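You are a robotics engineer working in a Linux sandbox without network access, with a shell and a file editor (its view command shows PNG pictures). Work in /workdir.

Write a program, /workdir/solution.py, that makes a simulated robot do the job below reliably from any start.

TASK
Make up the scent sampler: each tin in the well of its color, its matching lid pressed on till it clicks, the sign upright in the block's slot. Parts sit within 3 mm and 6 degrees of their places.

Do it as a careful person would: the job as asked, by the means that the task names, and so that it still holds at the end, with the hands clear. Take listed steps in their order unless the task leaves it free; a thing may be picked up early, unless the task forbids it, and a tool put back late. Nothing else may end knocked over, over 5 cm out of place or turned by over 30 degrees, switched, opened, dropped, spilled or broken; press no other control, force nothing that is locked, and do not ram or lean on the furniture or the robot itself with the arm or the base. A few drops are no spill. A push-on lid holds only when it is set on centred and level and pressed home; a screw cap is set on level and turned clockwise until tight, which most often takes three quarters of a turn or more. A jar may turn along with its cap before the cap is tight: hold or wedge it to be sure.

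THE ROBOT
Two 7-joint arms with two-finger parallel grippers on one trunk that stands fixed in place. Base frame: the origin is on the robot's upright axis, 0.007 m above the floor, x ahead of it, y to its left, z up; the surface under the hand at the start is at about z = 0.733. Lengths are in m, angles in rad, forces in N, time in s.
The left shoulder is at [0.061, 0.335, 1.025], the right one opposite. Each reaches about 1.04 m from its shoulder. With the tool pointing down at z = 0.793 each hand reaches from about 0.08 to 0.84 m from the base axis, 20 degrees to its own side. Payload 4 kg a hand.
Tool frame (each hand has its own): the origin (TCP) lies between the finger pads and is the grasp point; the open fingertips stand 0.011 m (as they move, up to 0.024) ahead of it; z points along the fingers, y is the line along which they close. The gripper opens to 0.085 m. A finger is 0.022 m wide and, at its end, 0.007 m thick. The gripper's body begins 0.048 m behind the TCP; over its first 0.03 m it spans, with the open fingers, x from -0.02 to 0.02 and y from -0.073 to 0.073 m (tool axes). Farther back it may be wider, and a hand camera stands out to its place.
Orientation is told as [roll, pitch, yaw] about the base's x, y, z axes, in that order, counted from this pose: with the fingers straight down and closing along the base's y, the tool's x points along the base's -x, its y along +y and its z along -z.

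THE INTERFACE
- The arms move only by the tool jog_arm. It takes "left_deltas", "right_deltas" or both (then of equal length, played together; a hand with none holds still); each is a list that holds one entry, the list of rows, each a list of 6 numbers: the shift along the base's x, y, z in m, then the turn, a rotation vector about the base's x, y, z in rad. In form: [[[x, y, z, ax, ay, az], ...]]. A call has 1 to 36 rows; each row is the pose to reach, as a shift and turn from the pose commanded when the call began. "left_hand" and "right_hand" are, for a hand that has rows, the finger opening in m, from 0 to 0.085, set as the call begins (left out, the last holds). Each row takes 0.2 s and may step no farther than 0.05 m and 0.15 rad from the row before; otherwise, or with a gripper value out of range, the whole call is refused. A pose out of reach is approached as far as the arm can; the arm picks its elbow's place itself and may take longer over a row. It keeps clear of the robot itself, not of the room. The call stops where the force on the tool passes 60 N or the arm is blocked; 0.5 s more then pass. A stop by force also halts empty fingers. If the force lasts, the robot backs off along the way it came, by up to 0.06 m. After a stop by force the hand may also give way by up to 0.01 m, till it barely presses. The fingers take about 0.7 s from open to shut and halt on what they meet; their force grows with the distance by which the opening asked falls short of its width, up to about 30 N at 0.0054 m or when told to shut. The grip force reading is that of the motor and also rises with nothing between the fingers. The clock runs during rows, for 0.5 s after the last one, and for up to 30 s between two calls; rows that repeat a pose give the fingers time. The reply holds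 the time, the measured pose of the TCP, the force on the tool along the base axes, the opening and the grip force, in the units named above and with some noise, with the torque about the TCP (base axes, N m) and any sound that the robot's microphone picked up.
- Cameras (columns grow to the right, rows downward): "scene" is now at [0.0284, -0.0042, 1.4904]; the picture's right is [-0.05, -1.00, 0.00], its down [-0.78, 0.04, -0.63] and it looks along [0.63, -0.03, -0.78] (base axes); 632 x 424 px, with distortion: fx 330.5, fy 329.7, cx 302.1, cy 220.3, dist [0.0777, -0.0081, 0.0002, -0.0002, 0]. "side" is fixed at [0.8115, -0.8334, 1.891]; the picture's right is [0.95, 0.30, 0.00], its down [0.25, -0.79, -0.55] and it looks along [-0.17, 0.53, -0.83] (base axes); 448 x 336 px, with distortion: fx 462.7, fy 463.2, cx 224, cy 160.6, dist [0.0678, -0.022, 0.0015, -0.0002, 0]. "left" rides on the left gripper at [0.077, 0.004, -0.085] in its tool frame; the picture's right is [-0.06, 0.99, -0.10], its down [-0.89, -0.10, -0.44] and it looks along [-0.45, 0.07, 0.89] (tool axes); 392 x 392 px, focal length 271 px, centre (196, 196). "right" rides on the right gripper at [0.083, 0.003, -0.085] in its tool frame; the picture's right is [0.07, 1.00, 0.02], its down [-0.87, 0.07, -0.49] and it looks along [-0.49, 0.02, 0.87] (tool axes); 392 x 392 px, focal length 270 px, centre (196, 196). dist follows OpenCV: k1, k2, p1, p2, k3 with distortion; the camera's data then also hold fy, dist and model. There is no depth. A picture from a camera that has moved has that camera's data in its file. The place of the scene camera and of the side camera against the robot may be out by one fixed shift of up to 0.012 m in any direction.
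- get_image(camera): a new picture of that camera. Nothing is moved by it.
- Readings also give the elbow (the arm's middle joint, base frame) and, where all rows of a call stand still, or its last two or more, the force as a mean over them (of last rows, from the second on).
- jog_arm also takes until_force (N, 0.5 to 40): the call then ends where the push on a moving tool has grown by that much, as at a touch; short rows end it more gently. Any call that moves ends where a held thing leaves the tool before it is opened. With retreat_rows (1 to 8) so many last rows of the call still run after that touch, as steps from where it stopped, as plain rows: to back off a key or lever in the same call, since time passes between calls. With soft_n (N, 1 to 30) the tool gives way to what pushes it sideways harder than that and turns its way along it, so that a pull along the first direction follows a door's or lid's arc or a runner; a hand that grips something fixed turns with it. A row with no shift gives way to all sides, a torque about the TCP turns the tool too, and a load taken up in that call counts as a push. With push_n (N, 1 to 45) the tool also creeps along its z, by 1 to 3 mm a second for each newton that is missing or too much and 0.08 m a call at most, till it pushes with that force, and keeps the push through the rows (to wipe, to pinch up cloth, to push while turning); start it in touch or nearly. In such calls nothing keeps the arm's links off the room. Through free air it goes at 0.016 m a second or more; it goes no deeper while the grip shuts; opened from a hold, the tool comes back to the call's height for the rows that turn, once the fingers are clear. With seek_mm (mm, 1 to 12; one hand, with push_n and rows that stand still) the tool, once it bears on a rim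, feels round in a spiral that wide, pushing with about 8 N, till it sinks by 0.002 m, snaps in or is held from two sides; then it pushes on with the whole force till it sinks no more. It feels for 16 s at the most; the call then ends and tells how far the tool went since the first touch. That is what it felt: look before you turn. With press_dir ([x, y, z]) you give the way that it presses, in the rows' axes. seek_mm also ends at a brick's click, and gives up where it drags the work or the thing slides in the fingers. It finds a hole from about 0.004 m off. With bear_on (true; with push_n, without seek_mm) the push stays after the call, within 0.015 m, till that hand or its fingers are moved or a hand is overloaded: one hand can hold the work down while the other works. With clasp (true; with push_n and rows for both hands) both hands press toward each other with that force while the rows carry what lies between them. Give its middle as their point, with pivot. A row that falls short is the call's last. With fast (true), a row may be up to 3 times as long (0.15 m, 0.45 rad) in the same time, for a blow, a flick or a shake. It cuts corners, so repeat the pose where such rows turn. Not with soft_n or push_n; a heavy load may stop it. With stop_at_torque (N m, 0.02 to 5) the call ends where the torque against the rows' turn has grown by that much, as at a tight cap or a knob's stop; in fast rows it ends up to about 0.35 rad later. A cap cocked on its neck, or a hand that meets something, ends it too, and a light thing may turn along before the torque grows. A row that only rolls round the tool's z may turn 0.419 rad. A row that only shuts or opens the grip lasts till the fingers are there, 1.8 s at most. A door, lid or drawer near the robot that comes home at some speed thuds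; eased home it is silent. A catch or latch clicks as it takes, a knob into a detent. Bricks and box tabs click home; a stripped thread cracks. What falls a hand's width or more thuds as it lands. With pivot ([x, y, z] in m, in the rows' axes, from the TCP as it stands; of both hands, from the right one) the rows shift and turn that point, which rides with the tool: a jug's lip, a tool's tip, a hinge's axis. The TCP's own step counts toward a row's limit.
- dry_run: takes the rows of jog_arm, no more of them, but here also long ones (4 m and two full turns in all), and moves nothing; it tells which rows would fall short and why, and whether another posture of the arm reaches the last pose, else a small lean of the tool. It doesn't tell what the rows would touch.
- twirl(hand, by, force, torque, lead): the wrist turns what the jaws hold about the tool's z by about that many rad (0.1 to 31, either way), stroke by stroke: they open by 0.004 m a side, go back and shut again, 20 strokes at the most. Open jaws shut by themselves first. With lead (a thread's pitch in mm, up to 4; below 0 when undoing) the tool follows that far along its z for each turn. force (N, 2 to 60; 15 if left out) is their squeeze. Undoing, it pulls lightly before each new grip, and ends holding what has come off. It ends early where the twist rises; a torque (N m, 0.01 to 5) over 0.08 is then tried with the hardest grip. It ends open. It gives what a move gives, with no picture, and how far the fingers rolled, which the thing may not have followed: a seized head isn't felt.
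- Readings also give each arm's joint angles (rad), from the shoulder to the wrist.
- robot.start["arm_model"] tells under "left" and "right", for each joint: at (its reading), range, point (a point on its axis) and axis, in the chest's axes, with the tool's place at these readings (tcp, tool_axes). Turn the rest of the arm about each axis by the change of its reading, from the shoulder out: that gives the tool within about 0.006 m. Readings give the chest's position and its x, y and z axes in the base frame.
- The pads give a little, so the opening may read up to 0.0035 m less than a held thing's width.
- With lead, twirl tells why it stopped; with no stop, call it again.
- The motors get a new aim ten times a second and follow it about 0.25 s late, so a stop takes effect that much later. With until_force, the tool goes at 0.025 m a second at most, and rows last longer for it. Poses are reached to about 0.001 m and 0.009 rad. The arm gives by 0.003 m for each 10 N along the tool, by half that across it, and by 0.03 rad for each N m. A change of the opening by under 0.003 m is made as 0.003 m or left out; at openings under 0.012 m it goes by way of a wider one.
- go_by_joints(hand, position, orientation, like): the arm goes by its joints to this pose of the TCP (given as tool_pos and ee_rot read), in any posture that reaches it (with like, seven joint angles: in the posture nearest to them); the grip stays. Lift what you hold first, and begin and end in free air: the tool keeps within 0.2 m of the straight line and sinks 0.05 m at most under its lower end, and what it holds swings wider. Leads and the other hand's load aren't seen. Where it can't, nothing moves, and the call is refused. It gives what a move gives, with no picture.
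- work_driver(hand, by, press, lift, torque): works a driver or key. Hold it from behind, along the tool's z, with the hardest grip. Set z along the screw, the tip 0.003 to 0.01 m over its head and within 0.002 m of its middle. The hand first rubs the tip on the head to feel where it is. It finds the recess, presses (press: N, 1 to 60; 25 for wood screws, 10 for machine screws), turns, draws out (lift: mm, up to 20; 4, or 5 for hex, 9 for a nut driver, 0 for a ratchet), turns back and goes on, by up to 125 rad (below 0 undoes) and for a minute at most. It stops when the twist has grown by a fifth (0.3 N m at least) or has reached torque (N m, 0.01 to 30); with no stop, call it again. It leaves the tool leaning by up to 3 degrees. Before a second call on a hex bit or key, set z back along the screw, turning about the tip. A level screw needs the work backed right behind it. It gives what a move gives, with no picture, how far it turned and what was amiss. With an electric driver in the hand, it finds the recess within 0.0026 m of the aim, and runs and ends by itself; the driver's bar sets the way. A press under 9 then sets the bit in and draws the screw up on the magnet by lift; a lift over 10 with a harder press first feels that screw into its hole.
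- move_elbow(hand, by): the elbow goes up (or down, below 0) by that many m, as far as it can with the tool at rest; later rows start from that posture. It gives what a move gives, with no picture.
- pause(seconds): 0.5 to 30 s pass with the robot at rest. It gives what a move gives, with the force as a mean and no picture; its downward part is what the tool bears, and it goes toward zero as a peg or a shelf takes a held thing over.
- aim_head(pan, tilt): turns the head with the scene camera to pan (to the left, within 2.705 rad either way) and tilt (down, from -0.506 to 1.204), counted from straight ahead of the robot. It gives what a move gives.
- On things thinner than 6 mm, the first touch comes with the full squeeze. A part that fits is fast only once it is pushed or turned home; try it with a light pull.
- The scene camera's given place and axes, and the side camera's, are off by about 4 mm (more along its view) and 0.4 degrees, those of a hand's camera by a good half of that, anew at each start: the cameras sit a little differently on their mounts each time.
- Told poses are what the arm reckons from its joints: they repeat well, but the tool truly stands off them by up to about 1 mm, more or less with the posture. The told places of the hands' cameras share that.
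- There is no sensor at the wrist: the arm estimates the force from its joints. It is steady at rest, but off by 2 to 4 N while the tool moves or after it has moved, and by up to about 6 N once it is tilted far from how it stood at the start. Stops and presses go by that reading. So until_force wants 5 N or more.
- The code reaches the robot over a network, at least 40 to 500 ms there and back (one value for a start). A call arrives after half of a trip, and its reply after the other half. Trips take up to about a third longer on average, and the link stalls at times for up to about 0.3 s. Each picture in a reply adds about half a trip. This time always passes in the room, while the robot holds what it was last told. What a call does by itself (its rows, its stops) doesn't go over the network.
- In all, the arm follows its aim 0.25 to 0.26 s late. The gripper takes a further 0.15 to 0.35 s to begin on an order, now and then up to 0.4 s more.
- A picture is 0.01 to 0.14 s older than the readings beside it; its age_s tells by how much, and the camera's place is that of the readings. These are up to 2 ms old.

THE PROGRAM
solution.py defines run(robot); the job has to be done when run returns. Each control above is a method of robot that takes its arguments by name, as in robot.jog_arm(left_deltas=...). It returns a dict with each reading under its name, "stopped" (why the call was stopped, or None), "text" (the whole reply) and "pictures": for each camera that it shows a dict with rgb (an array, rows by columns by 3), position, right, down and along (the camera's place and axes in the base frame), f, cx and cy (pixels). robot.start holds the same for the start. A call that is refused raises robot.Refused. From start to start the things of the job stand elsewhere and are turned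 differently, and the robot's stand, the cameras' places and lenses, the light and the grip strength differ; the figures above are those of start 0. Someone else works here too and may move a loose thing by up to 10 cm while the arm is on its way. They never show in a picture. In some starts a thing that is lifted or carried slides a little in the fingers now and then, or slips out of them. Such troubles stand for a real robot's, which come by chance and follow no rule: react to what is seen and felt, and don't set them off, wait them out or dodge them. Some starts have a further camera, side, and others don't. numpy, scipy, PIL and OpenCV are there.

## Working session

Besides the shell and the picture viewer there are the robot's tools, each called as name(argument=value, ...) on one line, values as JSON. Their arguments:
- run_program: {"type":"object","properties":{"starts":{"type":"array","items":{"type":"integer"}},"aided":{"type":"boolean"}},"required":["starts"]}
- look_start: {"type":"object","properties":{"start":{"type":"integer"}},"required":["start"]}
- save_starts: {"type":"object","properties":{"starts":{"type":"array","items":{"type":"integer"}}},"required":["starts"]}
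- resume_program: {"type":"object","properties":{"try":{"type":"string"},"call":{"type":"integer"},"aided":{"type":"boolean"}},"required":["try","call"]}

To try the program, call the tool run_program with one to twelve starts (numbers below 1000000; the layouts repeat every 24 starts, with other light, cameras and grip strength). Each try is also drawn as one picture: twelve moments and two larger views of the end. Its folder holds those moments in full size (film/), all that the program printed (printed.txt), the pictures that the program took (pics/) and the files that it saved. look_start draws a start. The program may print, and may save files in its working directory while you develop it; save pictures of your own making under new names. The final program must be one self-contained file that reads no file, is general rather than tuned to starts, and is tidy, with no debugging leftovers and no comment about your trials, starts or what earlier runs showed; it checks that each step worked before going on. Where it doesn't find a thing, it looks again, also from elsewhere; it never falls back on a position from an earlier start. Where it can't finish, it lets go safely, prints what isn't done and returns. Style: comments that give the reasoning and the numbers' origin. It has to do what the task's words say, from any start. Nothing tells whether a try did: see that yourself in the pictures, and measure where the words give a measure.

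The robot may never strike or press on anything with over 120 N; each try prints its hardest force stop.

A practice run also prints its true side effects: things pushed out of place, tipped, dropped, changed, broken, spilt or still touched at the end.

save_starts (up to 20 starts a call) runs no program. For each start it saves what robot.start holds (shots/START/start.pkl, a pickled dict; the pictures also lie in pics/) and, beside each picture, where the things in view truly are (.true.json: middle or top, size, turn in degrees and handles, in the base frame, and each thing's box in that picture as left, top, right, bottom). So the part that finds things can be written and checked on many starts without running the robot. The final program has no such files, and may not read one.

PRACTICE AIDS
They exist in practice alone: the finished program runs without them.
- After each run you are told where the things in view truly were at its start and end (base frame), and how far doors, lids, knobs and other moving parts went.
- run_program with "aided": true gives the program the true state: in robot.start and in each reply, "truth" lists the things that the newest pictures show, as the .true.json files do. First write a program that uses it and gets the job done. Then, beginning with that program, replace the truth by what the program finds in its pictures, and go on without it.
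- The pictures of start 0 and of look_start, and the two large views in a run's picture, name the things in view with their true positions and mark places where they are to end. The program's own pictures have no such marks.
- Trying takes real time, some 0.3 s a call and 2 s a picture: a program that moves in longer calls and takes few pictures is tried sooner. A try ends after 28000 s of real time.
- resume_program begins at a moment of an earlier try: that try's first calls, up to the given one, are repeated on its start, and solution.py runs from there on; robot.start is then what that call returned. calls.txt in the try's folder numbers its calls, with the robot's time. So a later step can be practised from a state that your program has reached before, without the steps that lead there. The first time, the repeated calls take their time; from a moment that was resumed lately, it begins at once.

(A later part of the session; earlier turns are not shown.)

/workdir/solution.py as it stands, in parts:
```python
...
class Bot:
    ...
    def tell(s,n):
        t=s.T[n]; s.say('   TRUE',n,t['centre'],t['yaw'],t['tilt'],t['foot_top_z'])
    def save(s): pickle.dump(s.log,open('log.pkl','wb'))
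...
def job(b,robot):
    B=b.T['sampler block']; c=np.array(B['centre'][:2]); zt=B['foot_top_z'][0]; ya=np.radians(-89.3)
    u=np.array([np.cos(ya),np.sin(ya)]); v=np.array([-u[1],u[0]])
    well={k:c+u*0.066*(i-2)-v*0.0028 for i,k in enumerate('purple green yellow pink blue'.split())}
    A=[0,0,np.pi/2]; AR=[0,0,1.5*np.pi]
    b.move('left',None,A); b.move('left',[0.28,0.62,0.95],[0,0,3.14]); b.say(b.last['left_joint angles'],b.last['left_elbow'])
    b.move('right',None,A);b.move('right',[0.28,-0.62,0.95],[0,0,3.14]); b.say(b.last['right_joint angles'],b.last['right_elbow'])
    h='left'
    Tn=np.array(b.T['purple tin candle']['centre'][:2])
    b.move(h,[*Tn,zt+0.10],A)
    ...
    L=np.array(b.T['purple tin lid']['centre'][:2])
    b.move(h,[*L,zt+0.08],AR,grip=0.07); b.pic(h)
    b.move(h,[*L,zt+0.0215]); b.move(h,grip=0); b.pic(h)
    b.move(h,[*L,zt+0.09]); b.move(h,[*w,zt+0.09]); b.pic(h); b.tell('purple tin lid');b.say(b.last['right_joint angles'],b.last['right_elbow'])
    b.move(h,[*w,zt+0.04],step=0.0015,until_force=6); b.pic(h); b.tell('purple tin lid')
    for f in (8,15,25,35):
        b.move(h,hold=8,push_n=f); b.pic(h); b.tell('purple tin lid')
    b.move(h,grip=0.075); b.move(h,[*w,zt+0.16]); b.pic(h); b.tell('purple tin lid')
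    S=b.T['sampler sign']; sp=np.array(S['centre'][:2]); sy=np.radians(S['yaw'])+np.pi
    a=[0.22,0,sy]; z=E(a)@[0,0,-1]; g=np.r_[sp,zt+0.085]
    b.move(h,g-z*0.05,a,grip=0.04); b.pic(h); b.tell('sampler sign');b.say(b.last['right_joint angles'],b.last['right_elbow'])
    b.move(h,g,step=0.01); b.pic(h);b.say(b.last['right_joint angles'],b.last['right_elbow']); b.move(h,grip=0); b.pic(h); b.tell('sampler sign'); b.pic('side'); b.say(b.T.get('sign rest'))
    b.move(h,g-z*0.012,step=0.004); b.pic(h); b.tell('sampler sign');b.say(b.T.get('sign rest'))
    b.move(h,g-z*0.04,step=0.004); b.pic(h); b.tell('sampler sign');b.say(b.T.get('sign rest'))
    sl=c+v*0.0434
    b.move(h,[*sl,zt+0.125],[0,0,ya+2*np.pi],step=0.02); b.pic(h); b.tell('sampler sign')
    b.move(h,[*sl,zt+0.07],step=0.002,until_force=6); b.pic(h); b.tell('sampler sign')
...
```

View /workdir/tmp/z.png

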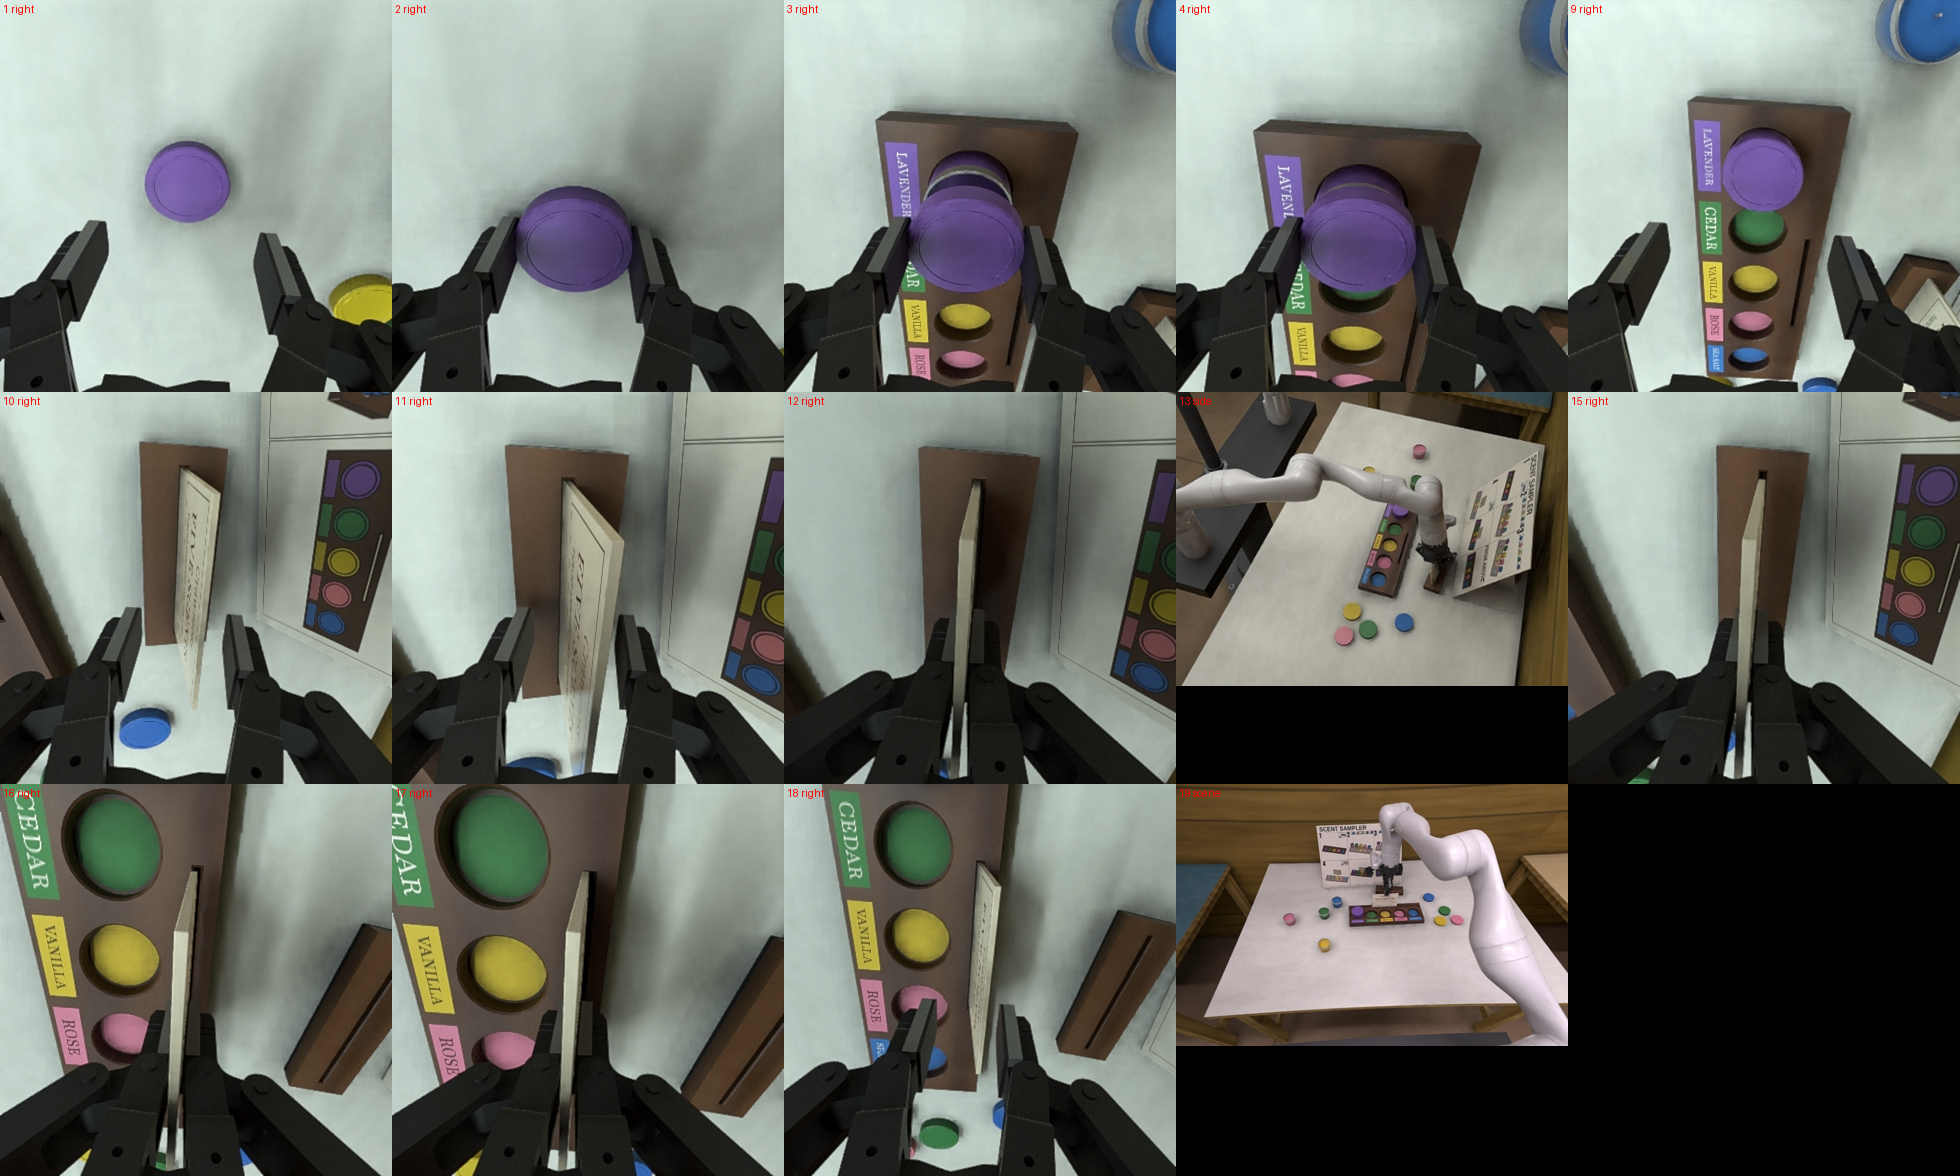

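```bash
cd /workdir; mkdir -p src; cat > src/a_geom.py <<'EOF'
"""Make up the scent sampler: tins into their wells, lids pressed on, the sign into the slot.

The head camera gives a rough plan of the table.  Every grasp and every placing is then measured
from close by with the hand's camera, by fitting the outlines of a small model to the picture, and
is checked by the grip's width, by the depth at which the part comes to rest, by the lid's click
and by another look.  Lengths are in m, angles in rad, forces in N.
"""
from dataclasses import dataclass, field

import cv2
import numpy as np
from scipy import ndimage
from scipy.spatial.transform import Rotation

COLOURS = ("purple", "green", "yellow", "pink", "blue")

# The parts' sizes for a block 0.35 m long.  All of them share one scale, which is measured.
BLOCK = np.array([0.350, 0.114, 0.0265])
WELL_PITCH, WELL_Y, WELL_DEPTH = 0.0667, -0.0028, 0.0123
LABEL_Y, LABEL = -0.0435, (0.0582, 0.019)
SLOT_Y, SLOT_DEPTH = 0.0443, 0.0123
RADIUS = {"tin": 0.0249, "lid": 0.0277}
HEIGHT = {"tin": 0.0367, "lid": 0.0124, "sign": 0.0864}
SIGN = np.array([0.122, 0.003, HEIGHT["sign"]])
REST, REST_FLOOR = np.array([0.1465, 0.051, 0.0203]), 0.0063
LEAFLET = np.array([0.427, 0.115, 0.270])  # width, how far its top leans back, height

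UP = np.array([0.0, 0.0, 1.0])


class Trouble(Exception):
    """A step did not work; the caller looks again and has another go."""


# ---------------------------------------------------------------------------------- geometry

def turn(roll=0.0, pitch=0.0, yaw=0.0):
    return Rotation.from_euler("xyz", [roll, pitch, yaw]).as_matrix()


def wrap(angle):
    return (angle + np.pi) % (2 * np.pi) - np.pi


def unit(v):
    return v / np.maximum(np.linalg.norm(v, axis=-1, keepdims=True), 1e-12)


@dataclass
class Pose:
    """A frame.  A part's has its origin in the middle of its underside and z up.  A hand's has
    its origin at the TCP, z toward the wrist, y along the jaws' travel and the camera at -x."""
    p: np.ndarray
    R: np.ndarray = field(default_factory=lambda: np.eye(3))

    def __call__(self, points):
        return np.asarray(points) @ self.R.T + self.p

    def __matmul__(self, other):
        return Pose(self(other.p), self.R @ other.R)

    def inverse(self):
        return Pose(-self.p @ self.R, self.R.T)

    def shifted(self, by):
        return Pose(self.p + by, self.R)

    def backed(self, by):
        return self.shifted(by * self.R[:, 2])

    @property
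    def angles(self):
        return Rotation.from_matrix(self.R).as_euler("xyz")

    @property
    def yaw(self):
        return np.arctan2(-self.R[0, 1], self.R[1, 1])

    @property
    def tilt(self):
        return np.arccos(np.clip(self.R[2, 2], -1, 1))


def ring(radius, z, n):
    a = np.arange(n) * 2 * np.pi / n
    return np.c_[radius * np.cos(a), radius * np.sin(a), np.full(n, z)]


def box_points(size, step=0.007):
    """Points over the top and sides of a box that stands on its frame's origin."""
    axes = [np.linspace(-s / 2, s / 2, int(np.ceil(s / step)) + 1) for s in size]
    grid = np.stack(np.meshgrid(*axes), -1).reshape(-1, 3)
    outside = (np.abs(grid[:, :2]) > size[:2] / 2 - 1e-6).any(1) | (grid[:, 2] > size[2] / 2 - 1e-6)
    return grid[outside] + UP * size[2] / 2


def part_points(kind, scale):
    """Points over a thing's surface, in its own frame, for judging clearances."""
    if kind in RADIUS:
        r, h = RADIUS[kind], HEIGHT[kind]
        return scale * np.vstack([ring(r, 0, 24), ring(r, h / 2, 24), ring(r, h, 24),
                                  ring(r / 2, h, 10)])
    if kind == "leaflet":
        x, t = np.meshgrid(np.linspace(-0.5, 0.5, 44), np.linspace(0, 1, 28))
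        return scale * LEAFLET * np.c_[x.ravel(), t.ravel(), t.ravel()]
    return box_points(scale * {"block": BLOCK, "sign": SIGN, "rest": REST}[kind])


def tip_reach(opening):
    """How far the fingertips stand beyond the TCP: the linkage swings them out as it shuts."""
    return np.interp(opening, [0, 0.015, 0.03, 0.045, 0.055, 0.07, 0.0853],
                     [0.0238, 0.024, 0.0234, 0.0216, 0.0198, 0.0162, 0.0106])


def hand_boxes(opening):
    """The hand as boxes (middle, half size) in its frame, a little generous above the pads."""
    tip, w = -tip_reach(opening), opening / 2
    spans = [(-0.038, 0.038, -0.075, 0.075, tip + 0.075, 0.13),  # knuckles and palm
             (-0.020, 0.020, -w - 0.04, w + 0.04, tip + 0.055, tip + 0.075),  # finger links
             (-0.048, 0.048, -0.048, 0.048, 0.12, 0.33),  # wrist
             (-0.085, 0.0, -0.05, 0.05, 0.125, 0.18),  # the wrist's sensor housing
             (-0.112, -0.03, -0.024, 0.024, 0.068, 0.125)]  # camera and bracket
    for side in (-1, 1):
        for half_x, thick, low, high in ((0.011, 0.008, 0, 0.014), (0.011, 0.014, 0.014, 0.036),
                                         (0.018, 0.03, 0.036, 0.055)):
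            y = sorted((side * w, side * (w + thick)))
            spans.append((-half_x, half_x, y[0], y[1], tip + low, tip + high))
    spans = np.array(spans).reshape(-1, 3, 2)
    return spans.mean(2), np.ptp(spans, axis=2) / 2


def clearance(pose, boxes, points):
    """The least distance between boxes that ride on a pose and a cloud of points."""
    if not len(points):
        return 1.0
    local = pose.inverse()(points)
    gap = np.maximum(np.abs(local[:, None] - boxes[0]) - boxes[1], 0)
    return np.sqrt((gap ** 2).sum(2).min())

EOF
cat > src/c_hand.py <<'EOF'

# ------------------------------------------------------------------------------------- hands

class Hand:
    """One arm.  It keeps the commanded pose, since jog_arm counts its rows from that."""

    def __init__(self, robot, side):
        self.robot, self.side, self.reply = robot, side, robot.start
        model = robot.start["arm_model"][side]
        joints = np.array(model["point"])
        self.shoulder = joints[1] + robot.start["chest position"]
        self.stretch = np.linalg.norm(joints[3] - joints[1]) + np.linalg.norm(joints[5] - joints[3])
        self.length = np.linalg.norm(model["tcp"] - joints[5])
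        self.outward = np.sign(self.shoulder[1])
        self.roll_sign = np.sign(model["axis"][6][2])
        self.opening = 0.085
        self.mount = Pose(np.zeros(3))  # correction of the camera's told place, in the hand's frame
        self.sounds = []
        self.take_aim_from_readings()

    def read(self, name):
        return self.reply[f"{self.side}_{name}"]

    @property
    def pose(self):
        return Pose(np.array(self.read("tool_pos")), turn(*self.read("ee_rot")))

    @property
    def width(self):
        return self.read("width")

    def take_aim_from_readings(self):
        self.aim = self.pose
        guess = self.bearing(self.aim) + np.pi + self.roll_sign * self.read("joint angles")[6]
        self.yaw = guess + wrap(self.aim.angles[2] - guess)
        self.readings = 1

    def bearing(self, pose):
        wrist = pose.backed(self.length).p - self.shoulder
        return np.arctan2(wrist[1], wrist[0])

    def unwrapped(self, pose):
        """The last joint has its two ends where the camera faces the shoulder, that is where the
        yaw equals the arm's bearing.  Counting the yaw from there keeps every turn off the ends."""
        bearing = self.bearing(pose)
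        return bearing + (pose.angles[2] - bearing) % (2 * np.pi)

    def slack(self, pose):
        """How much reach is to spare at a pose; below zero where the arm cannot take it."""
        if abs(wrap(pose.angles[2] - self.bearing(pose))) < 0.55:
            return -1.0
        span = np.linalg.norm(pose.backed(self.length).p - self.shoulder)
        # 8 mm short of full stretch leaves the elbow bent by 0.3 rad; at 0.3 m it nears its stop.
        return min(self.stretch - 0.008 - span, span - 0.3)

    def move(self, goal, step=0.045, opening=None, touch=None):
        """Go straight to a pose, by `step` a row.  With `touch` (N) it ends early at that force,
        and then returns True."""
        start, goal_yaw = self.aim, self.unwrapped(goal)
        if np.allclose(goal.R, start.R, atol=0.05):
            goal_yaw = self.yaw + wrap(goal_yaw - self.yaw)
        a0, a1 = np.r_[start.angles[:2], self.yaw], np.r_[goal.angles[:2], goal_yaw]
        way = goal.p - start.p
        n = int(np.ceil(max(np.linalg.norm(way) / step, np.abs(a1 - a0).sum() / 0.14, 1)))
        options = {} if touch is None else {"until_force": touch}
        if opening is not None:
            self.opening = options[self.side + "_hand"] = float(np.clip(opening, 0, 0.085))
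        # A call has 36 rows at most, and a rotation vector has to stay under half a turn.
        per_call = 36 if np.abs(a1 - a0).sum() < 3 else 21
        for shares in np.array_split(np.arange(1, n + 1) / n, int(np.ceil(n / per_call))):
            poses = [Pose(start.p + t * way, turn(*(a0 + t * (a1 - a0)))) for t in shares]
            rows = [np.r_[q.p - self.aim.p, Rotation.from_matrix(q.R @ self.aim.R.T).as_rotvec()]
                    for q in poses]
            self.reply = self.robot.jog_arm(
                **{self.side + "_deltas": [np.array(rows).tolist()]}, **options)
            self.sounds += [s for s in self.reply["text"].split("\n") if s.startswith("heard")]
            self.aim, self.yaw = poses[-1], a0[2] + shares[-1] * (a1[2] - a0[2])
            stopped = self.reply["stopped"] or ""
            if touch is not None and "as much as was asked" in stopped:
                # The robot leaves its aim on the line, as far along as the tool got.
                along = unit(way)
                self.aim = Pose(start.p + along * ((self.pose.p - start.p) @ along), goal.R)
                return True
            miss = self.pose.p - self.aim.p
            if stopped or "out of reach" in self.reply["text"] and np.linalg.norm(miss) > 0.003:
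                self.take_aim_from_readings()
                raise Trouble(f"the {self.side} arm fell short: {stopped or 'out of reach'}")
        return False

    def grip(self, opening):
        self.move(self.aim, opening=opening)

    def home(self, table):
        """Beside the robot, out of the head camera's view and of the other arm's way."""
        return Pose(np.array([0.28, 0.62 * self.outward, table + 0.22]), turn(yaw=np.pi))

EOF
cat > src/z_debug.py <<'EOF'


# ---- development wrapper (not part of the final program)
import pickle as _pk, time as _tm, traceback as _tb, builtins as _bi
_run = run
_out = None
TRUTH = {}
def dbg(*a):
    _bi.print(*[np.round(x, 4).tolist() if isinstance(x, (np.ndarray, float, np.floating)) else x for x in a], file=_out, flush=True)
def print(*a):
    _bi.print(*a); dbg('PRINT', *a)
class _Spy:
    def __init__(s, r):
        s.r = r; s.start = r.start; s.Refused = r.Refused; s.log = []; s.last = r.start; s.n = 0
        for t in r.start.get('truth') or []: TRUTH[t['name']] = t
    def __getattr__(s, name):
        def call(**k):
            rep = getattr(s.r, name)(**k); s.n += 1
            for t in rep.get('truth') or []:
                TRUTH[t['name']] = t
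            if 'left_tool_pos' in rep: s.last = rep
            if name == 'get_image':
                tag = '<'.join(f.name for f in _tb.extract_stack()[-5:-1][::-1])
                c = k['camera']; p = dict(rep['pictures'][c]); p['rgb'] = cv2.imencode('.png', p['rgb'])[1]
                s.log.append(dict(tag=tag, cam=c, pic=p, state={a: v for a, v in s.last.items() if a not in ('pictures', 'truth', 'text', 'arm_model')}, T=dict(TRUTH), fresh=[t['name'] for t in rep.get('truth') or []]))
                dbg(f'  #{s.n} PIC {len(s.log)-1} {c} {tag}')
            elif name == 'jog_arm':
                for h in ('left', 'right'):
                    if h + '_deltas' in k:
                        ex = [x[:200].replace("the force on the tool changed by as much as was asked; the commanded pose now lies on the row's line, as far along as the tool got", 'touch') for x in rep['text'].split('\n') if not x.startswith(('left_', 'right_', 't:', 'chest', 'head')) and 'allow a turn' not in x]
                        dbg(f'  #{s.n}', h[0], rep['t'], len(k[h + '_deltas'][0]), {a: round(v, 4) if isinstance(v, float) else v for a, v in k.items() if 'deltas' not in a} or '', rep[h + '_tool_pos'], rep[h + '_ee_rot'], 'F', rep[h + '_ft_force'], 'w', rep[h + '_width'], rep[h + '_finger_force'], 'j', np.round(rep[h + '_joint angles'], 1)[[2, 3, 6]], *ex)
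            else: dbg(f'  #{s.n}', name, rep['text'][-150:].replace('\n', ' '))
            return rep
        return call
def run(robot):
    global _out
    _out = open('trace.txt', 'w'); spy = _Spy(robot); t0 = _tm.process_time()
    try: _run(spy)
    except BaseException:
        dbg(_tb.format_exc()); raise
    finally:
        dbg('CPU', _tm.process_time() - t0); _pk.dump(spy.log, open('log.pkl', 'wb'))
EOF
cat > src/x_aided.py <<'EOF'

def tname(key): return {'tin':f'{key[1]} tin candle','lid':f'{key[1]} tin lid','sign':'sampler sign','block':'sampler block'}[key[0]]
class Job:
    def __init__(s,robot):
        s.robot=robot; s.hands=[Hand(robot,x) for x in('left','right')]; s.table=0.74; s.things={}; s.active=None
    def pic(s,cam): s.robot.get_image(camera=cam); s.sync()
    def sync(s):
        B=TRUTH['sampler block']; s.table=B['foot_top_z'][0]; s.scale=B['size'][0]/0.35
        for key in [(k,c) for k in('tin','lid') for c in COLOURS]+[('sign',''),('block','')]:
            t=TRUTH[tname(key)]; yaw=np.radians(t['yaw'])
            if key[0]=='sign': yaw=-np.pi/2+wrap(2*(yaw+np.pi/2))/2
            s.things[key]=Pose(np.r_[t['centre'][:2],t['foot_top_z'][0]],turn(yaw=yaw))
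        if ('rest','') not in s.things: s.things['rest','']=s.things['sign',''].shifted(-UP*0.006)
        if 'leaflet' in TRUTH:
            t=TRUTH['leaflet']; P=Pose(np.r_[t['centre'][:2],s.table],turn(yaw=np.radians(t['yaw']))); s.things['leaflet','']=P@Pose(np.array([0,-t['size'][1]/2,0]))
    def cloud(s,skip=(),near=None,r=0.25):
        P=np.vstack([q(part_points(k[0],s.scale)) for k,q in s.things.items() if k not in skip])
        return P if near is None else P[np.linalg.norm(P[:,:2]-near[:2],axis=1)<r]
    def use(s,h):
        if s.active not in(None,h): s.travel(s.active,s.active.home(s.table))
        s.active=h
    def travel(s,h,goal,z=0.14,opening=None):
        z=s.table+z
        if h.aim.p[2]<z-0.002: 
            up=h.aim.backed((z-h.aim.p[2])/h.aim.R[2,2])
            while h.slack(up)<0 and h.slack(up)>-0.5: up=up.shifted(0.004*unit((h.shoulder-up.p)*[1,1,0]))
            h.move(up)
        over=goal.backed(max(0,z-goal.p[2])/goal.R[2,2])
        while -0.5<h.slack(over)<0: over=over.shifted(0.004*unit((h.shoulder-over.p)*[1,1,0]))
        if max(h.aim.tilt,over.tilt)>0.05 and abs(h.unwrapped(over)-h.yaw)>0.3:
            for q in (h.aim,over):
                w=q.backed(h.length).p; v=Pose(np.r_[w[:2],q.p[2]],turn(yaw=q.yaw))
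                while -0.5<h.slack(v)<0: v=v.shifted(0.004*unit((h.shoulder-v.p)*[1,1,0]))
                h.move(v)
        h.move(over,opening=opening); h.move(goal)
    def grasps(s,key,at):
        kind=key[0]; d=2*RADIUS[kind]*s.scale; boxes=hand_boxes(d+0.016); P=s.cloud([key],at,0.2); out=[]
        for h in s.hands:
            for pitch in np.radians([0,6,12,18,24,30,36,42]):
                n=0
                for yaw in np.radians(np.arange(0,360,10)):
                    R=turn(0,pitch,yaw)
                    tipz=(0.0175*s.scale if kind=='tin' else 0.0015)+0.011*np.sin(pitch)*(1 if kind=='lid' else 0.3)
                    cz=(0.028*s.scale if kind=='tin' else 0.008)
                    g=Pose(np.r_[at[:2],at[2]+cz],R).backed((tipz-cz)/np.cos(pitch)+tip_reach(d))
                    sl=min(h.slack(g),h.slack(g.backed(0.06)))
                    if sl<0: continue
                    c=clearance(g,boxes,P); n+=c>0.008
                    out.append((min(c,0.012)*200+min(sl,0.02)*10-pitch*2-0.1*abs(np.cos(yaw))-(0.3*max(0,-np.cos(yaw)) if pitch==0 else 0),h,g))
                if n>3: break
        return sorted(out,key=lambda x:-x[0])
    def seats(s,key,h):
        B=s.things['block','']; i=COLOURS.index(key[1])
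        z=BLOCK[2]-WELL_DEPTH+(HEIGHT['tin']-0.009 if key[0]=='lid' else 0)
        c=[B@Pose(s.scale*np.array([(i-2)*WELL_PITCH,WELL_Y,z]),turn(yaw=a)) for a in(0,np.pi)]
        return sorted([q for q in c if h.slack(q.backed(0.075))>0],key=lambda q:abs(h.unwrapped(q)-h.yaw))
    def inhand(s,h,key,tag):
        s.pic(h.side); t=TRUTH[tname(key)]
        dbg('HELD',tag,key,h.pose.inverse()(t['centre']),'tilt',t['tilt'],'hand',float(np.degrees(h.pose.tilt)),h.width)
        if h.width<0.002 or (key[0]!='sign' and h.width<0.03): raise Trouble('lost')
    def pick(s,key,hs):
        kind=key[0]; d=2*RADIUS[kind]*s.scale
        for _ in range(3):
            at=s.things[key].p.copy()
            if TRUTH[tname(key)]['tilt']>10: raise Trouble('tipped')
            G=s.grasps(key,at); direct=[g for g in G if g[1] in hs and g[2].tilt<0.01]
            sc,h,g=(direct or G)[0]; dbg('PICK',key,h.side,g.angles,sc)
            s.use(h); s.travel(h,g.backed(0.06),opening=d+0.016); s.pic(h.side)
            if np.linalg.norm(s.things[key].p-at)<0.003: break
            dbg('MOVED',key,at,s.things[key].p)
        h.move(g.backed(0.025)); s.pic(h.side)
        if np.linalg.norm(s.things[key].p-at)>0.003: dbg('MOVED LATE',key,at,s.things[key].p); raise Trouble('moved')
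        h.move(g,step=0.005,touch=8); h.grip(0)
        s.inhand(h,key,'grip')
        rel=h.pose.inverse()@Pose(s.things[key].p,turn(yaw=g.yaw))
        h.move(g.shifted(UP*0.03)); s.inhand(h,key,'lift')
        return h,rel,bool(direct)
    def free_spot(s,key):
        P=s.cloud([key]); best=None
        for x in np.arange(0.36,0.58,0.02):
            for y in np.arange(-0.25,0.25,0.02):
                c=np.linalg.norm(P[:,:2]-[x,y],axis=1).min()
                if min(h.slack(Pose(np.array([x,y,s.table+0.1]),turn(yaw=np.pi))) for h in s.hands)<0.03: continue
                sc=min(c,0.08)*10-np.linalg.norm(s.things[key].p[:2]-[x,y])*0.5
                if best is None or sc>best[0]: best=(sc,np.array([x,y,s.table]))
        return best[1]
    def do(s,key):
        kind=key[0]; d=2*RADIUS[kind]*s.scale
        for _ in range(3):
            h,rel,direct=s.pick(key,[h for h in s.hands if s.seats(key,h)])
            if direct: break
            q=Pose(s.free_spot(key),turn(yaw=h.aim.yaw))@rel.inverse()
            if h.slack(q)<0: q=Pose(s.free_spot(key),turn(yaw=np.pi))@rel.inverse()
            s.travel(h,q.shifted(UP*0.012)); s.inhand(h,key,'relay'); h.move(q.shifted(-UP*0.004),step=0.002,touch=6); h.grip(d+0.016); h.move(h.aim.backed(0.06)); s.pic(h.side)
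        seat=s.seats(key,h)[0]; rel=Pose(rel.p)
        q=seat@rel.inverse()
        s.travel(h,q.shifted(UP*0.03-q.R[:,0]*0.012),z=0.11 if h.aim.p[0]<0.7 else 0.15); s.inhand(h,key,'over')
        seat=s.seats(key,h)[0]; rel=Pose(h.pose.inverse()(s.things[key].p)*[1,0,1]); q=seat@rel.inverse()
        h.move(q.shifted(UP*0.017),step=0.01); s.inhand(h,key,'near')
        h.sounds=[]
        h.move(q.shifted(-UP*0.008),step=0.0015,touch=10); dbg('SEAT',key,(h.pose.p-q.p)*1e3)
        if kind=='lid' and not h.sounds:
            h.move(h.aim.shifted(-UP*0.009),step=0.001,touch=18); dbg('PRESS18',key,(h.pose.p-q.p)*1e3,h.sounds)
        h.grip(d+0.016); h.move(q.shifted(UP*0.045)); s.pic(h.side)
        if kind=='lid' and not h.sounds:
            h.grip(0); top=seat.shifted(UP*(HEIGHT['lid']*s.scale+tip_reach(0))); h.move(top.shifted(UP*0.005))
            for f in (15,20,25,30,35,40):
                h.move(top.shifted(-UP*0.02),step=0.001,touch=f); dbg('TIP',f,(h.pose.p-top.p)*1e3,h.sounds)
                if h.sounds: break
            h.move(q.shifted(UP*0.045)); h.grip(0.07); s.pic(h.side)
        dbg('DONE',key,(s.things[key].p-s.seats(key,h)[0].p)*1e3,TRUTH[tname(key)]['tilt'])
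    def sign(s):
        key=('sign',''); 
        for _ in range(3):
            S=s.things[key]; B=s.things['block','']; out=[]
            slot=B@Pose(s.scale*np.array([0,SLOT_Y,BLOCK[2]-SLOT_DEPTH]))
            for h in s.hands:
                for flip in(0,np.pi):
                    for pitch in np.radians([0,-10,10,20,30]):
                        hold=Pose(UP*(SIGN[2]*s.scale-0.014),turn(0,pitch,flip)).backed(0.008)
                        if min(h.slack(slot@hold),h.slack((slot@hold).shifted(UP*0.03)))<0.002: continue
                        for lean in np.radians(np.arange(0,22,2)):
                            g=S@Pose(np.zeros(3),turn(lean))@hold
                            if min(h.slack(g),h.slack(g.backed(0.045)))>0: out.append((lean*4+abs(pitch),h,g,hold,lean,pitch)); break
            _,h,g,hold,lean,pitch=min(out,key=lambda x:x[0]); dbg('SIGN',h.side,lean,pitch)
            s.use(h); s.travel(h,g.backed(0.045),z=0.15,opening=0.06); s.pic(h.side)
            if np.linalg.norm(s.things[key].p-S.p)<0.003: break
            dbg('MOVED',key,S.p,s.things[key].p)
        h.move(g,step=0.005,touch=8); s.pic(h.side); h.grip(0); s.inhand(h,key,'grip')
        h.move(g.shifted(0.035*(S.R@turn(lean))[:,2]),step=0.005); s.inhand(h,key,'lift')
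        q=slot@hold; h.move(q.shifted(UP*0.03),step=0.02); s.inhand(h,key,'over')
        B=s.things['block',''];slot=B@Pose(s.scale*np.array([0,SLOT_Y,BLOCK[2]-SLOT_DEPTH]))
        q=Pose(h.pose.p+slot.p-s.things[key].p,(slot@hold).R)
        h.move(q.shifted(UP*0.017),step=0.01); s.inhand(h,key,'near')
        h.move(q.shifted(-UP*0.008),step=0.0015,touch=8); dbg('SEAT',key,(h.pose.p-q.p)*1e3); s.inhand(h,key,'seat')
        h.grip(0.03); s.pic(h.side); dbg('OPEN',TRUTH['sampler sign']); h.move(h.aim.backed(0.04),step=0.01); s.pic(h.side)
        dbg('DONE',key,(s.things[key].p-slot.p)*1e3,TRUTH[tname(key)]['tilt'])
    def go(s):
        for h in s.hands:
            h.move(Pose(h.aim.p,turn(yaw=np.pi/2 if h.yaw<np.pi else -np.pi/2))); h.move(h.home(s.table))
        s.pic('scene'); s.pic('side')
        for h in s.hands:
            s.use(h); B=s.things['block','']
            v=Pose(B.p+UP*0.2,turn(yaw=B.yaw+(np.pi if h.side=='right' else 0)))
            if h.slack(v)==-1: v=Pose(v.p,turn(yaw=v.yaw+np.pi))
            while h.slack(v)<0.01: v=v.shifted(0.004*unit((h.shoulder-v.p)*[1,1,0]))
            s.travel(h,v); s.pic(h.side)
            q=Pose(s.free_spot(('tin','green'))+UP*0.06,v.R); s.travel(h,q); s.pic(h.side)
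        for key in [(k,c) for k in('tin','lid') for c in COLOURS]+[('sign','')]:
            for t in range(3):
                try:
                    s.sign() if key[0]=='sign' else s.do(key); break
                except Trouble as e:
                    h=s.active; s.pic(h.side); dbg('TROUBLE',key,e,TRUTH[tname(key)]); h.grip(0.085); s.use(None); s.pic('scene'); dbg('NOW',TRUTH[tname(key)])
        s.use(None); s.pic('scene')
def run(robot): Job(robot).go()
EOF
cat src/a_geom.py src/c_hand.py src/x_aided.py src/z_debug.py > solution.py; python3 -c "import solution"
cat > sheet.py <<'EOF'
import pickle,sys,numpy as np,glob,cv2
from PIL import Image,ImageDraw
items=[]
for a in sys.argv[1:]:
    r,ii=a.split(':'); d=sorted(glob.glob('runs/'+r+'*'))[-1]; L=pickle.load(open(d+'/log.pkl','rb'))
    items+=[(r,int(i),L[int(i)]) for i in ii.split(',')]
n=min(4,len(items)); W=Image.new('RGB',(392*n,392*((len(items)+n-1)//n)))
for k,(r,i,l) in enumerate(items):
    m=Image.fromarray(cv2.imdecode(l['pic']['rgb'],1))
    if m.size[0]==632: m=m.crop((120,0,512,392))
    ImageDraw.Draw(m).text((3,3),f"{r}:{i} {l['cam']} {l['tag']}",fill=(255,0,0)); W.paste(m,(392*(k%n),392*(k//n)))
W.save('tmp/z.png')
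EOF
```

```text
(no output)
```

run_program(starts=[1,8], aided=true)

```text
start 1: the program ran to its end; ended at 591 s after 387 calls; force stops 0; side effects: none; picture: runs/006_start1/film.png
truly, at the start (base frame, m): sampler block middle [0.655, -0.075, 0.754], turned -105.0 degrees; purple tin candle middle [0.587, 0.205, 0.759], turned 96.0 degrees; green tin candle middle [0.533, 0.245, 0.759], turned -65.0 degrees; yellow tin candle middle [0.752, 0.17, 0.759], turned 81.0 degrees; pink tin candle middle [0.679, 0.253, 0.759], turned 62.0 degrees; blue tin candle middle [0.535, 0.05, 0.759], turned 39.0 degrees; sampler sign middle [0.739, -0.138, 0.79], turned 75.0 degrees; purple tin lid middle [0.659, -0.402, 0.747], turned 105.0 degrees; green tin lid middle [0.339, -0.279, 0.747], turned 48.0 degrees; yellow tin lid middle [0.463, -0.196, 0.747], turned -91.0 degrees; pink tin lid middle [0.808, -0.354, 0.747], turned 125.0 degrees; blue tin lid middle [0.453, -0.087, 0.747], turned -107.0 degrees; sign rest middle [0.739, -0.138, 0.751], turned -105.0 degrees
truly, at the end (base frame, m): sampler block middle [0.655, -0.075, 0.754], turned -105.0 degrees; purple tin candle middle [0.687, 0.054, 0.773], turned 78.0 degrees; green tin candle middle [0.67, -0.011, 0.773], turned -80.0 degrees; yellow tin candle middle [0.653, -0.073, 0.773], turned 66.0 degrees; pink tin candle middle [0.637, -0.138, 0.773], turned 47.0 degrees; blue tin candle middle [0.619, -0.202, 0.773], turned 24.0 degrees; sampler sign middle [0.697, -0.086, 0.798], turned 75.0 degrees; purple tin lid middle [0.687, 0.054, 0.788], turned 88.0 degrees; green tin lid middle [0.67, -0.011, 0.788], turned 34.0 degrees; yellow tin lid middle [0.653, -0.073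, 0.788], turned -107.0 degrees; pink tin lid middle [0.637, -0.138, 0.788], turned 110.0 degrees; blue tin lid middle [0.619, -0.202, 0.788], turned -120.0 degrees

start 8: the program crashed; ended at 378 s after 289 calls; force stops 0; side effects: sampler pink lid on the floor; picture: runs/006_start8/film.png
truly, at the start (base frame, m): sampler block middle [0.665, -0.034, 0.757], turned -89.0 degrees; purple tin candle middle [0.472, 0.268, 0.762], turned -152.0 degrees; green tin candle middle [0.465, 0.021, 0.762], turned 117.0 degrees; yellow tin candle middle [0.531, 0.071, 0.762], turned 166.0 degrees; pink tin candle middle [0.732, 0.295, 0.762], turned -78.0 degrees; blue tin candle middle [0.517, 0.189, 0.762], turned -142.0 degrees; sampler sign middle [0.787, -0.144, 0.794], turned 82.0 degrees; purple tin lid middle [0.474, -0.158, 0.75], turned -120.0 degrees; green tin lid middle [0.781, -0.421, 0.75], turned -130.0 degrees; yellow tin lid middle [0.655, -0.366, 0.75], turned 98.0 degrees; pink tin lid middle [0.942, -0.221, 0.75], turned 1.0 degrees; blue tin lid middle [0.53, -0.32, 0.75], turned -80.0 degrees; sign rest middle [0.787, -0.144, 0.754], turned -98.0 degrees
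truly, at the end (base frame, m): sampler block middle [0.665, -0.034, 0.757], turned -89.0 degrees; purple tin candle middle [0.66, 0.104, 0.777], turned -151.0 degrees; green tin candle middle [0.662, 0.034, 0.777], turned 119.0 degrees; yellow tin candle middle [0.663, -0.034, 0.777], turned 167.0 degrees; pink tin candle middle [0.663, -0.103, 0.777], turned -77.0 degrees; blue tin candle middle [0.665, -0.172, 0.777], turned -141.0 degrees; sampler sign middle [0.787, -0.144, 0.794], turned 82.0 degrees; purple tin lid middle [0.66, 0.104, 0.792], turned -120.0 degrees; green tin lid middle [0.662, 0.034, 0.792], turned -129.0 degrees; yellow tin lid middle [0.663, -0.034, 0.792], turned 100.0 degrees; pink tin lid middle [0.598, -0.583, 0.01], turned 119.0 degrees; blue tin lid middle [0.53, -0.32, 0.75], turned -80.0 degrees
Traceback (most recent call last):
  File "solution.py", line 387, in go
    s.sign() if key[0]=='sign' else s.do(key); break
                                    ~~~~^^^^^
  File "solution.py", line 325, in do
    h,rel,direct=s.pick(key,[h for h in s.hands if s.seats(key,h)])
                 ~~~~~~^^^^^^^^^^^^^^^^^^^^^^^^^^^^^^^^^^^^^^^^^^^^
  File "solution.py", line 300, in pick
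    if TRUTH[tname(key)]['tilt']>10: raise Trouble('tipped')
                                     ^^^^^^^^^^^^^^^^^^^^^^^
<run_path>.Trouble: tipped

During handling of the above exception, another exception occurred:

Traceback (most recent call last):
  File "solution.py", line 429, in run
    try: _run(spy)
         ~~~~^^^^^
  File "solution.py", line 391, in run
    def run(robot): Job(robot).go()
                    ~~~~~~~~~~~~~^^
  File "solution.py", line 389, in go
    h=s.active; s.pic(h.side); dbg('TROUBLE',key,e,TRUTH[tname(key)]); h.grip(0.085); s.use(None); s.pic('scene'); dbg('NOW',TRUTH[tname(key)])
                      ^^^^^^
AttributeError: 'NoneType' object has no attribute 'side'
```

```bash
cd /workdir; for d in $(ls -d runs/* | tail -2); do echo $d; grep -v -e '^  #' -e '^HELD' -e '^PICK' $d/trace.txt | cut -c1-220; done
```

```text
runs/006_start1
MOVED ('tin', 'purple') [0.587, 0.205, 0.741] [0.632, 0.163, 0.741]
MOVED ('tin', 'purple') [0.632, 0.163, 0.741] [0.65, 0.148, 0.741]
SEAT ('tin', 'purple') [0.2783, 0.6646, -0.7374]
DONE ('tin', 'purple') [0.5418, 0.9017, -0.0377] 0
SEAT ('tin', 'green') [1.0243, 0.0078, 0.3617]
DONE ('tin', 'green') [0.6077, 0.5926, -0.0377] 0
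SEAT ('tin', 'yellow') [0.4144, 0.0161, -1.4345]
DONE ('tin', 'yellow') [0.6737, 1.2836, -0.0377] 0
SEAT ('tin', 'pink') [0.4951, -0.9113, -0.3343]
DONE ('tin', 'pink') [0.7396, -0.0255, -0.0377] 0
SEAT ('tin', 'blue') [0.4486, -0.7472, -0.7366]
DONE ('tin', 'blue') [0.8056, -0.3345, -0.0377] 0
SEAT ('lid', 'purple') [0.0759, -0.0711, -0.3219]
PRESS18 ('lid', 'purple') [0.8759, -0.2711, -2.2219] []
DONE ('lid', 'purple') [0.5418, 0.9017, -0.4211] 0
SEAT ('lid', 'green') [-0.1044, -0.3259, 0.7781]
PRESS18 ('lid', 'green') [0.3956, -0.5259, 0.2781] []
TIP 15 [0.0077, 0.1926, -0.8794] ['heard: snap']
DONE ('lid', 'green') [0.6077, -0.4074, -0.4211] 0
SEAT ('lid', 'yellow') [0.2001, 0.6624, 0.6735]
PRESS18 ('lid', 'yellow') [0.4001, 0.8624, 0.2735] []
TIP 15 [-0.1263, -0.3164, -0.1794] ['heard: snap']
DONE ('lid', 'yellow') [0.6737, 1.2836, -0.4211] 0
SEAT ('lid', 'pink') [0.8843, 0.6679, 0.2804]
PRESS18 ('lid', 'pink') [1.3843, 0.7679, -0.1196] []
TIP 15 [0.0396, 0.0745, 0.7206] []
TIP 20 [0.0396, -0.3255, -0.4794] ['heard: snap']
DONE ('lid', 'pink') [1.7396, -0.0255, -0.4211] 0
SEAT ('lid', 'blue') [0.447, 0.1468, 0.0782]
PRESS18 ('lid', 'blue') [0.747, 0.4468, -0.6218] []
TIP 15 [0.5056, 0.0655, -0.3794] ['heard: snap']
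DONE ('lid', 'blue') [0.8056, -0.3345, -0.4211] 0
SIGN right 0.0 0.0
SEAT ('sign', '') [-0.0015, 0.5346, -0.4377]
OPEN {'name': 'sampler sign', 'centre': [0.697, -0.086, 0.798], 'size': [0.121, 0.003, 0.086], 'yaw': 75.0, 'tilt': 0, 'foot_top_z': [0.755, 0.841]}
DONE ('sign', '') [-0.3015, 0.3346, -0.0377] 0
CPU 3.0313
runs/006_start8
SEAT ('tin', 'purple') [-0.4235, 0.2315, -0.4066]
DONE ('tin', 'purple') [0.2742, -0.1403, -0.6057] 0
SEAT ('tin', 'green') [0.2775, -0.2771, -0.3059]
DONE ('tin', 'green') [0.0769, 0.455, -0.6057] 0
SEAT ('tin', 'yellow') [0.4764, -0.3667, -0.4054]
DONE ('tin', 'yellow') [0.8796, -0.9497, -0.6057] 0
SEAT ('tin', 'pink') [0.6896, -0.4744, -0.404]
DONE ('tin', 'pink') [-0.3178, -0.3545, -0.6057] 0
SEAT ('tin', 'blue') [0.5865, -0.0486, -0.5041]
DONE ('tin', 'blue') [0.4849, -0.7592, -0.6057] 0
SEAT ('lid', 'purple') [0.1689, 0.2673, -0.1979]
PRESS18 ('lid', 'purple') [0.4689, 0.1673, -0.8979] []
TIP 15 [0.2742, -0.3403, -0.2514] []
TIP 20 [-0.0258, -0.3403, -0.2514] []
TIP 25 [-0.0258, 0.0597, -1.6514] ['heard: snap']
DONE ('lid', 'purple') [0.2742, 0.8597, -1.0971] 0
SEAT ('lid', 'green') [0.357, -0.1073, -0.5944]
PRESS18 ('lid', 'green') [0.557, -0.2073, -0.8944] []
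TIP 15 [0.4769, -0.645, -0.2514] []
TIP 20 [0.1769, -0.245, -1.5514] ['heard: snap']
DONE ('lid', 'green') [1.0769, -0.545, -1.0971] 0
SEAT ('lid', 'yellow') [-0.1135, -0.0486, -0.4973]
PRESS18 ('lid', 'yellow') [0.1865, 0.1514, -0.9973] []
TIP 15 [-0.4204, 0.0503, -0.1514] []
TIP 20 [-0.0204, 0.3503, -1.6514] ['heard: snap']
DONE ('lid', 'yellow') [0.8796, 0.0503, -1.0971] 0
TROUBLE ('lid', 'pink') the right arm fell short: out of reach {'name': 'pink tin lid', 'centre': [0.228, -0.296, 0.863], 'size': [0.057, 0.057, 0.013], 'yaw': -17.0, 'tilt': 36, 'foot_top_z': [0.836, 0.889]}
NOW {'name': 'pink tin lid', 'centre': [0.598, -0.583, 0.01], 'size': [0.057, 0.057, 0.013], 'yaw': 119.0, 'tilt': 180, 'foot_top_z': [0.004, 0.016]}
Traceback (most recent call last):
  File "solution.py", line 387, in go
    s.sign() if key[0]=='sign' else s.do(key); break
                                    ~~~~^^^^^
  File "solution.py", line 325, in do
    h,rel,direct=s.pick(key,[h for h in s.hands if s.seats(key,h)])
                 ~~~~~~^^^^^^^^^^^^^^^^^^^^^^^^^^^^^^^^^^^^^^^^^^^^
  File "solution.py", line 300, in pick
    if TRUTH[tname(key)]['tilt']>10: raise Trouble('tipped')
                                     ^^^^^^^^^^^^^^^^^^^^^^^
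<run_path>.Trouble: tipped

During handling of the above exception, another exception occurred:

Traceback (most recent call last):
  File "solution.py", line 429, in run
    try: _run(spy)
         ~~~~^^^^^
  File "solution.py", line 391, in run
    def run(robot): Job(robot).go()
                    ~~~~~~~~~~~~~^^
  File "solution.py", line 389, in go
    h=s.active; s.pic(h.side); dbg('TROUBLE',key,e,TRUTH[tname(key)]); h.grip(0.085); s.use(None); s.pic('scene'); dbg('NOW',TRUTH[tname(key)])
                      ^^^^^^
AttributeError: 'NoneType' object has no attribute 'side'

CPU 2.2927
```

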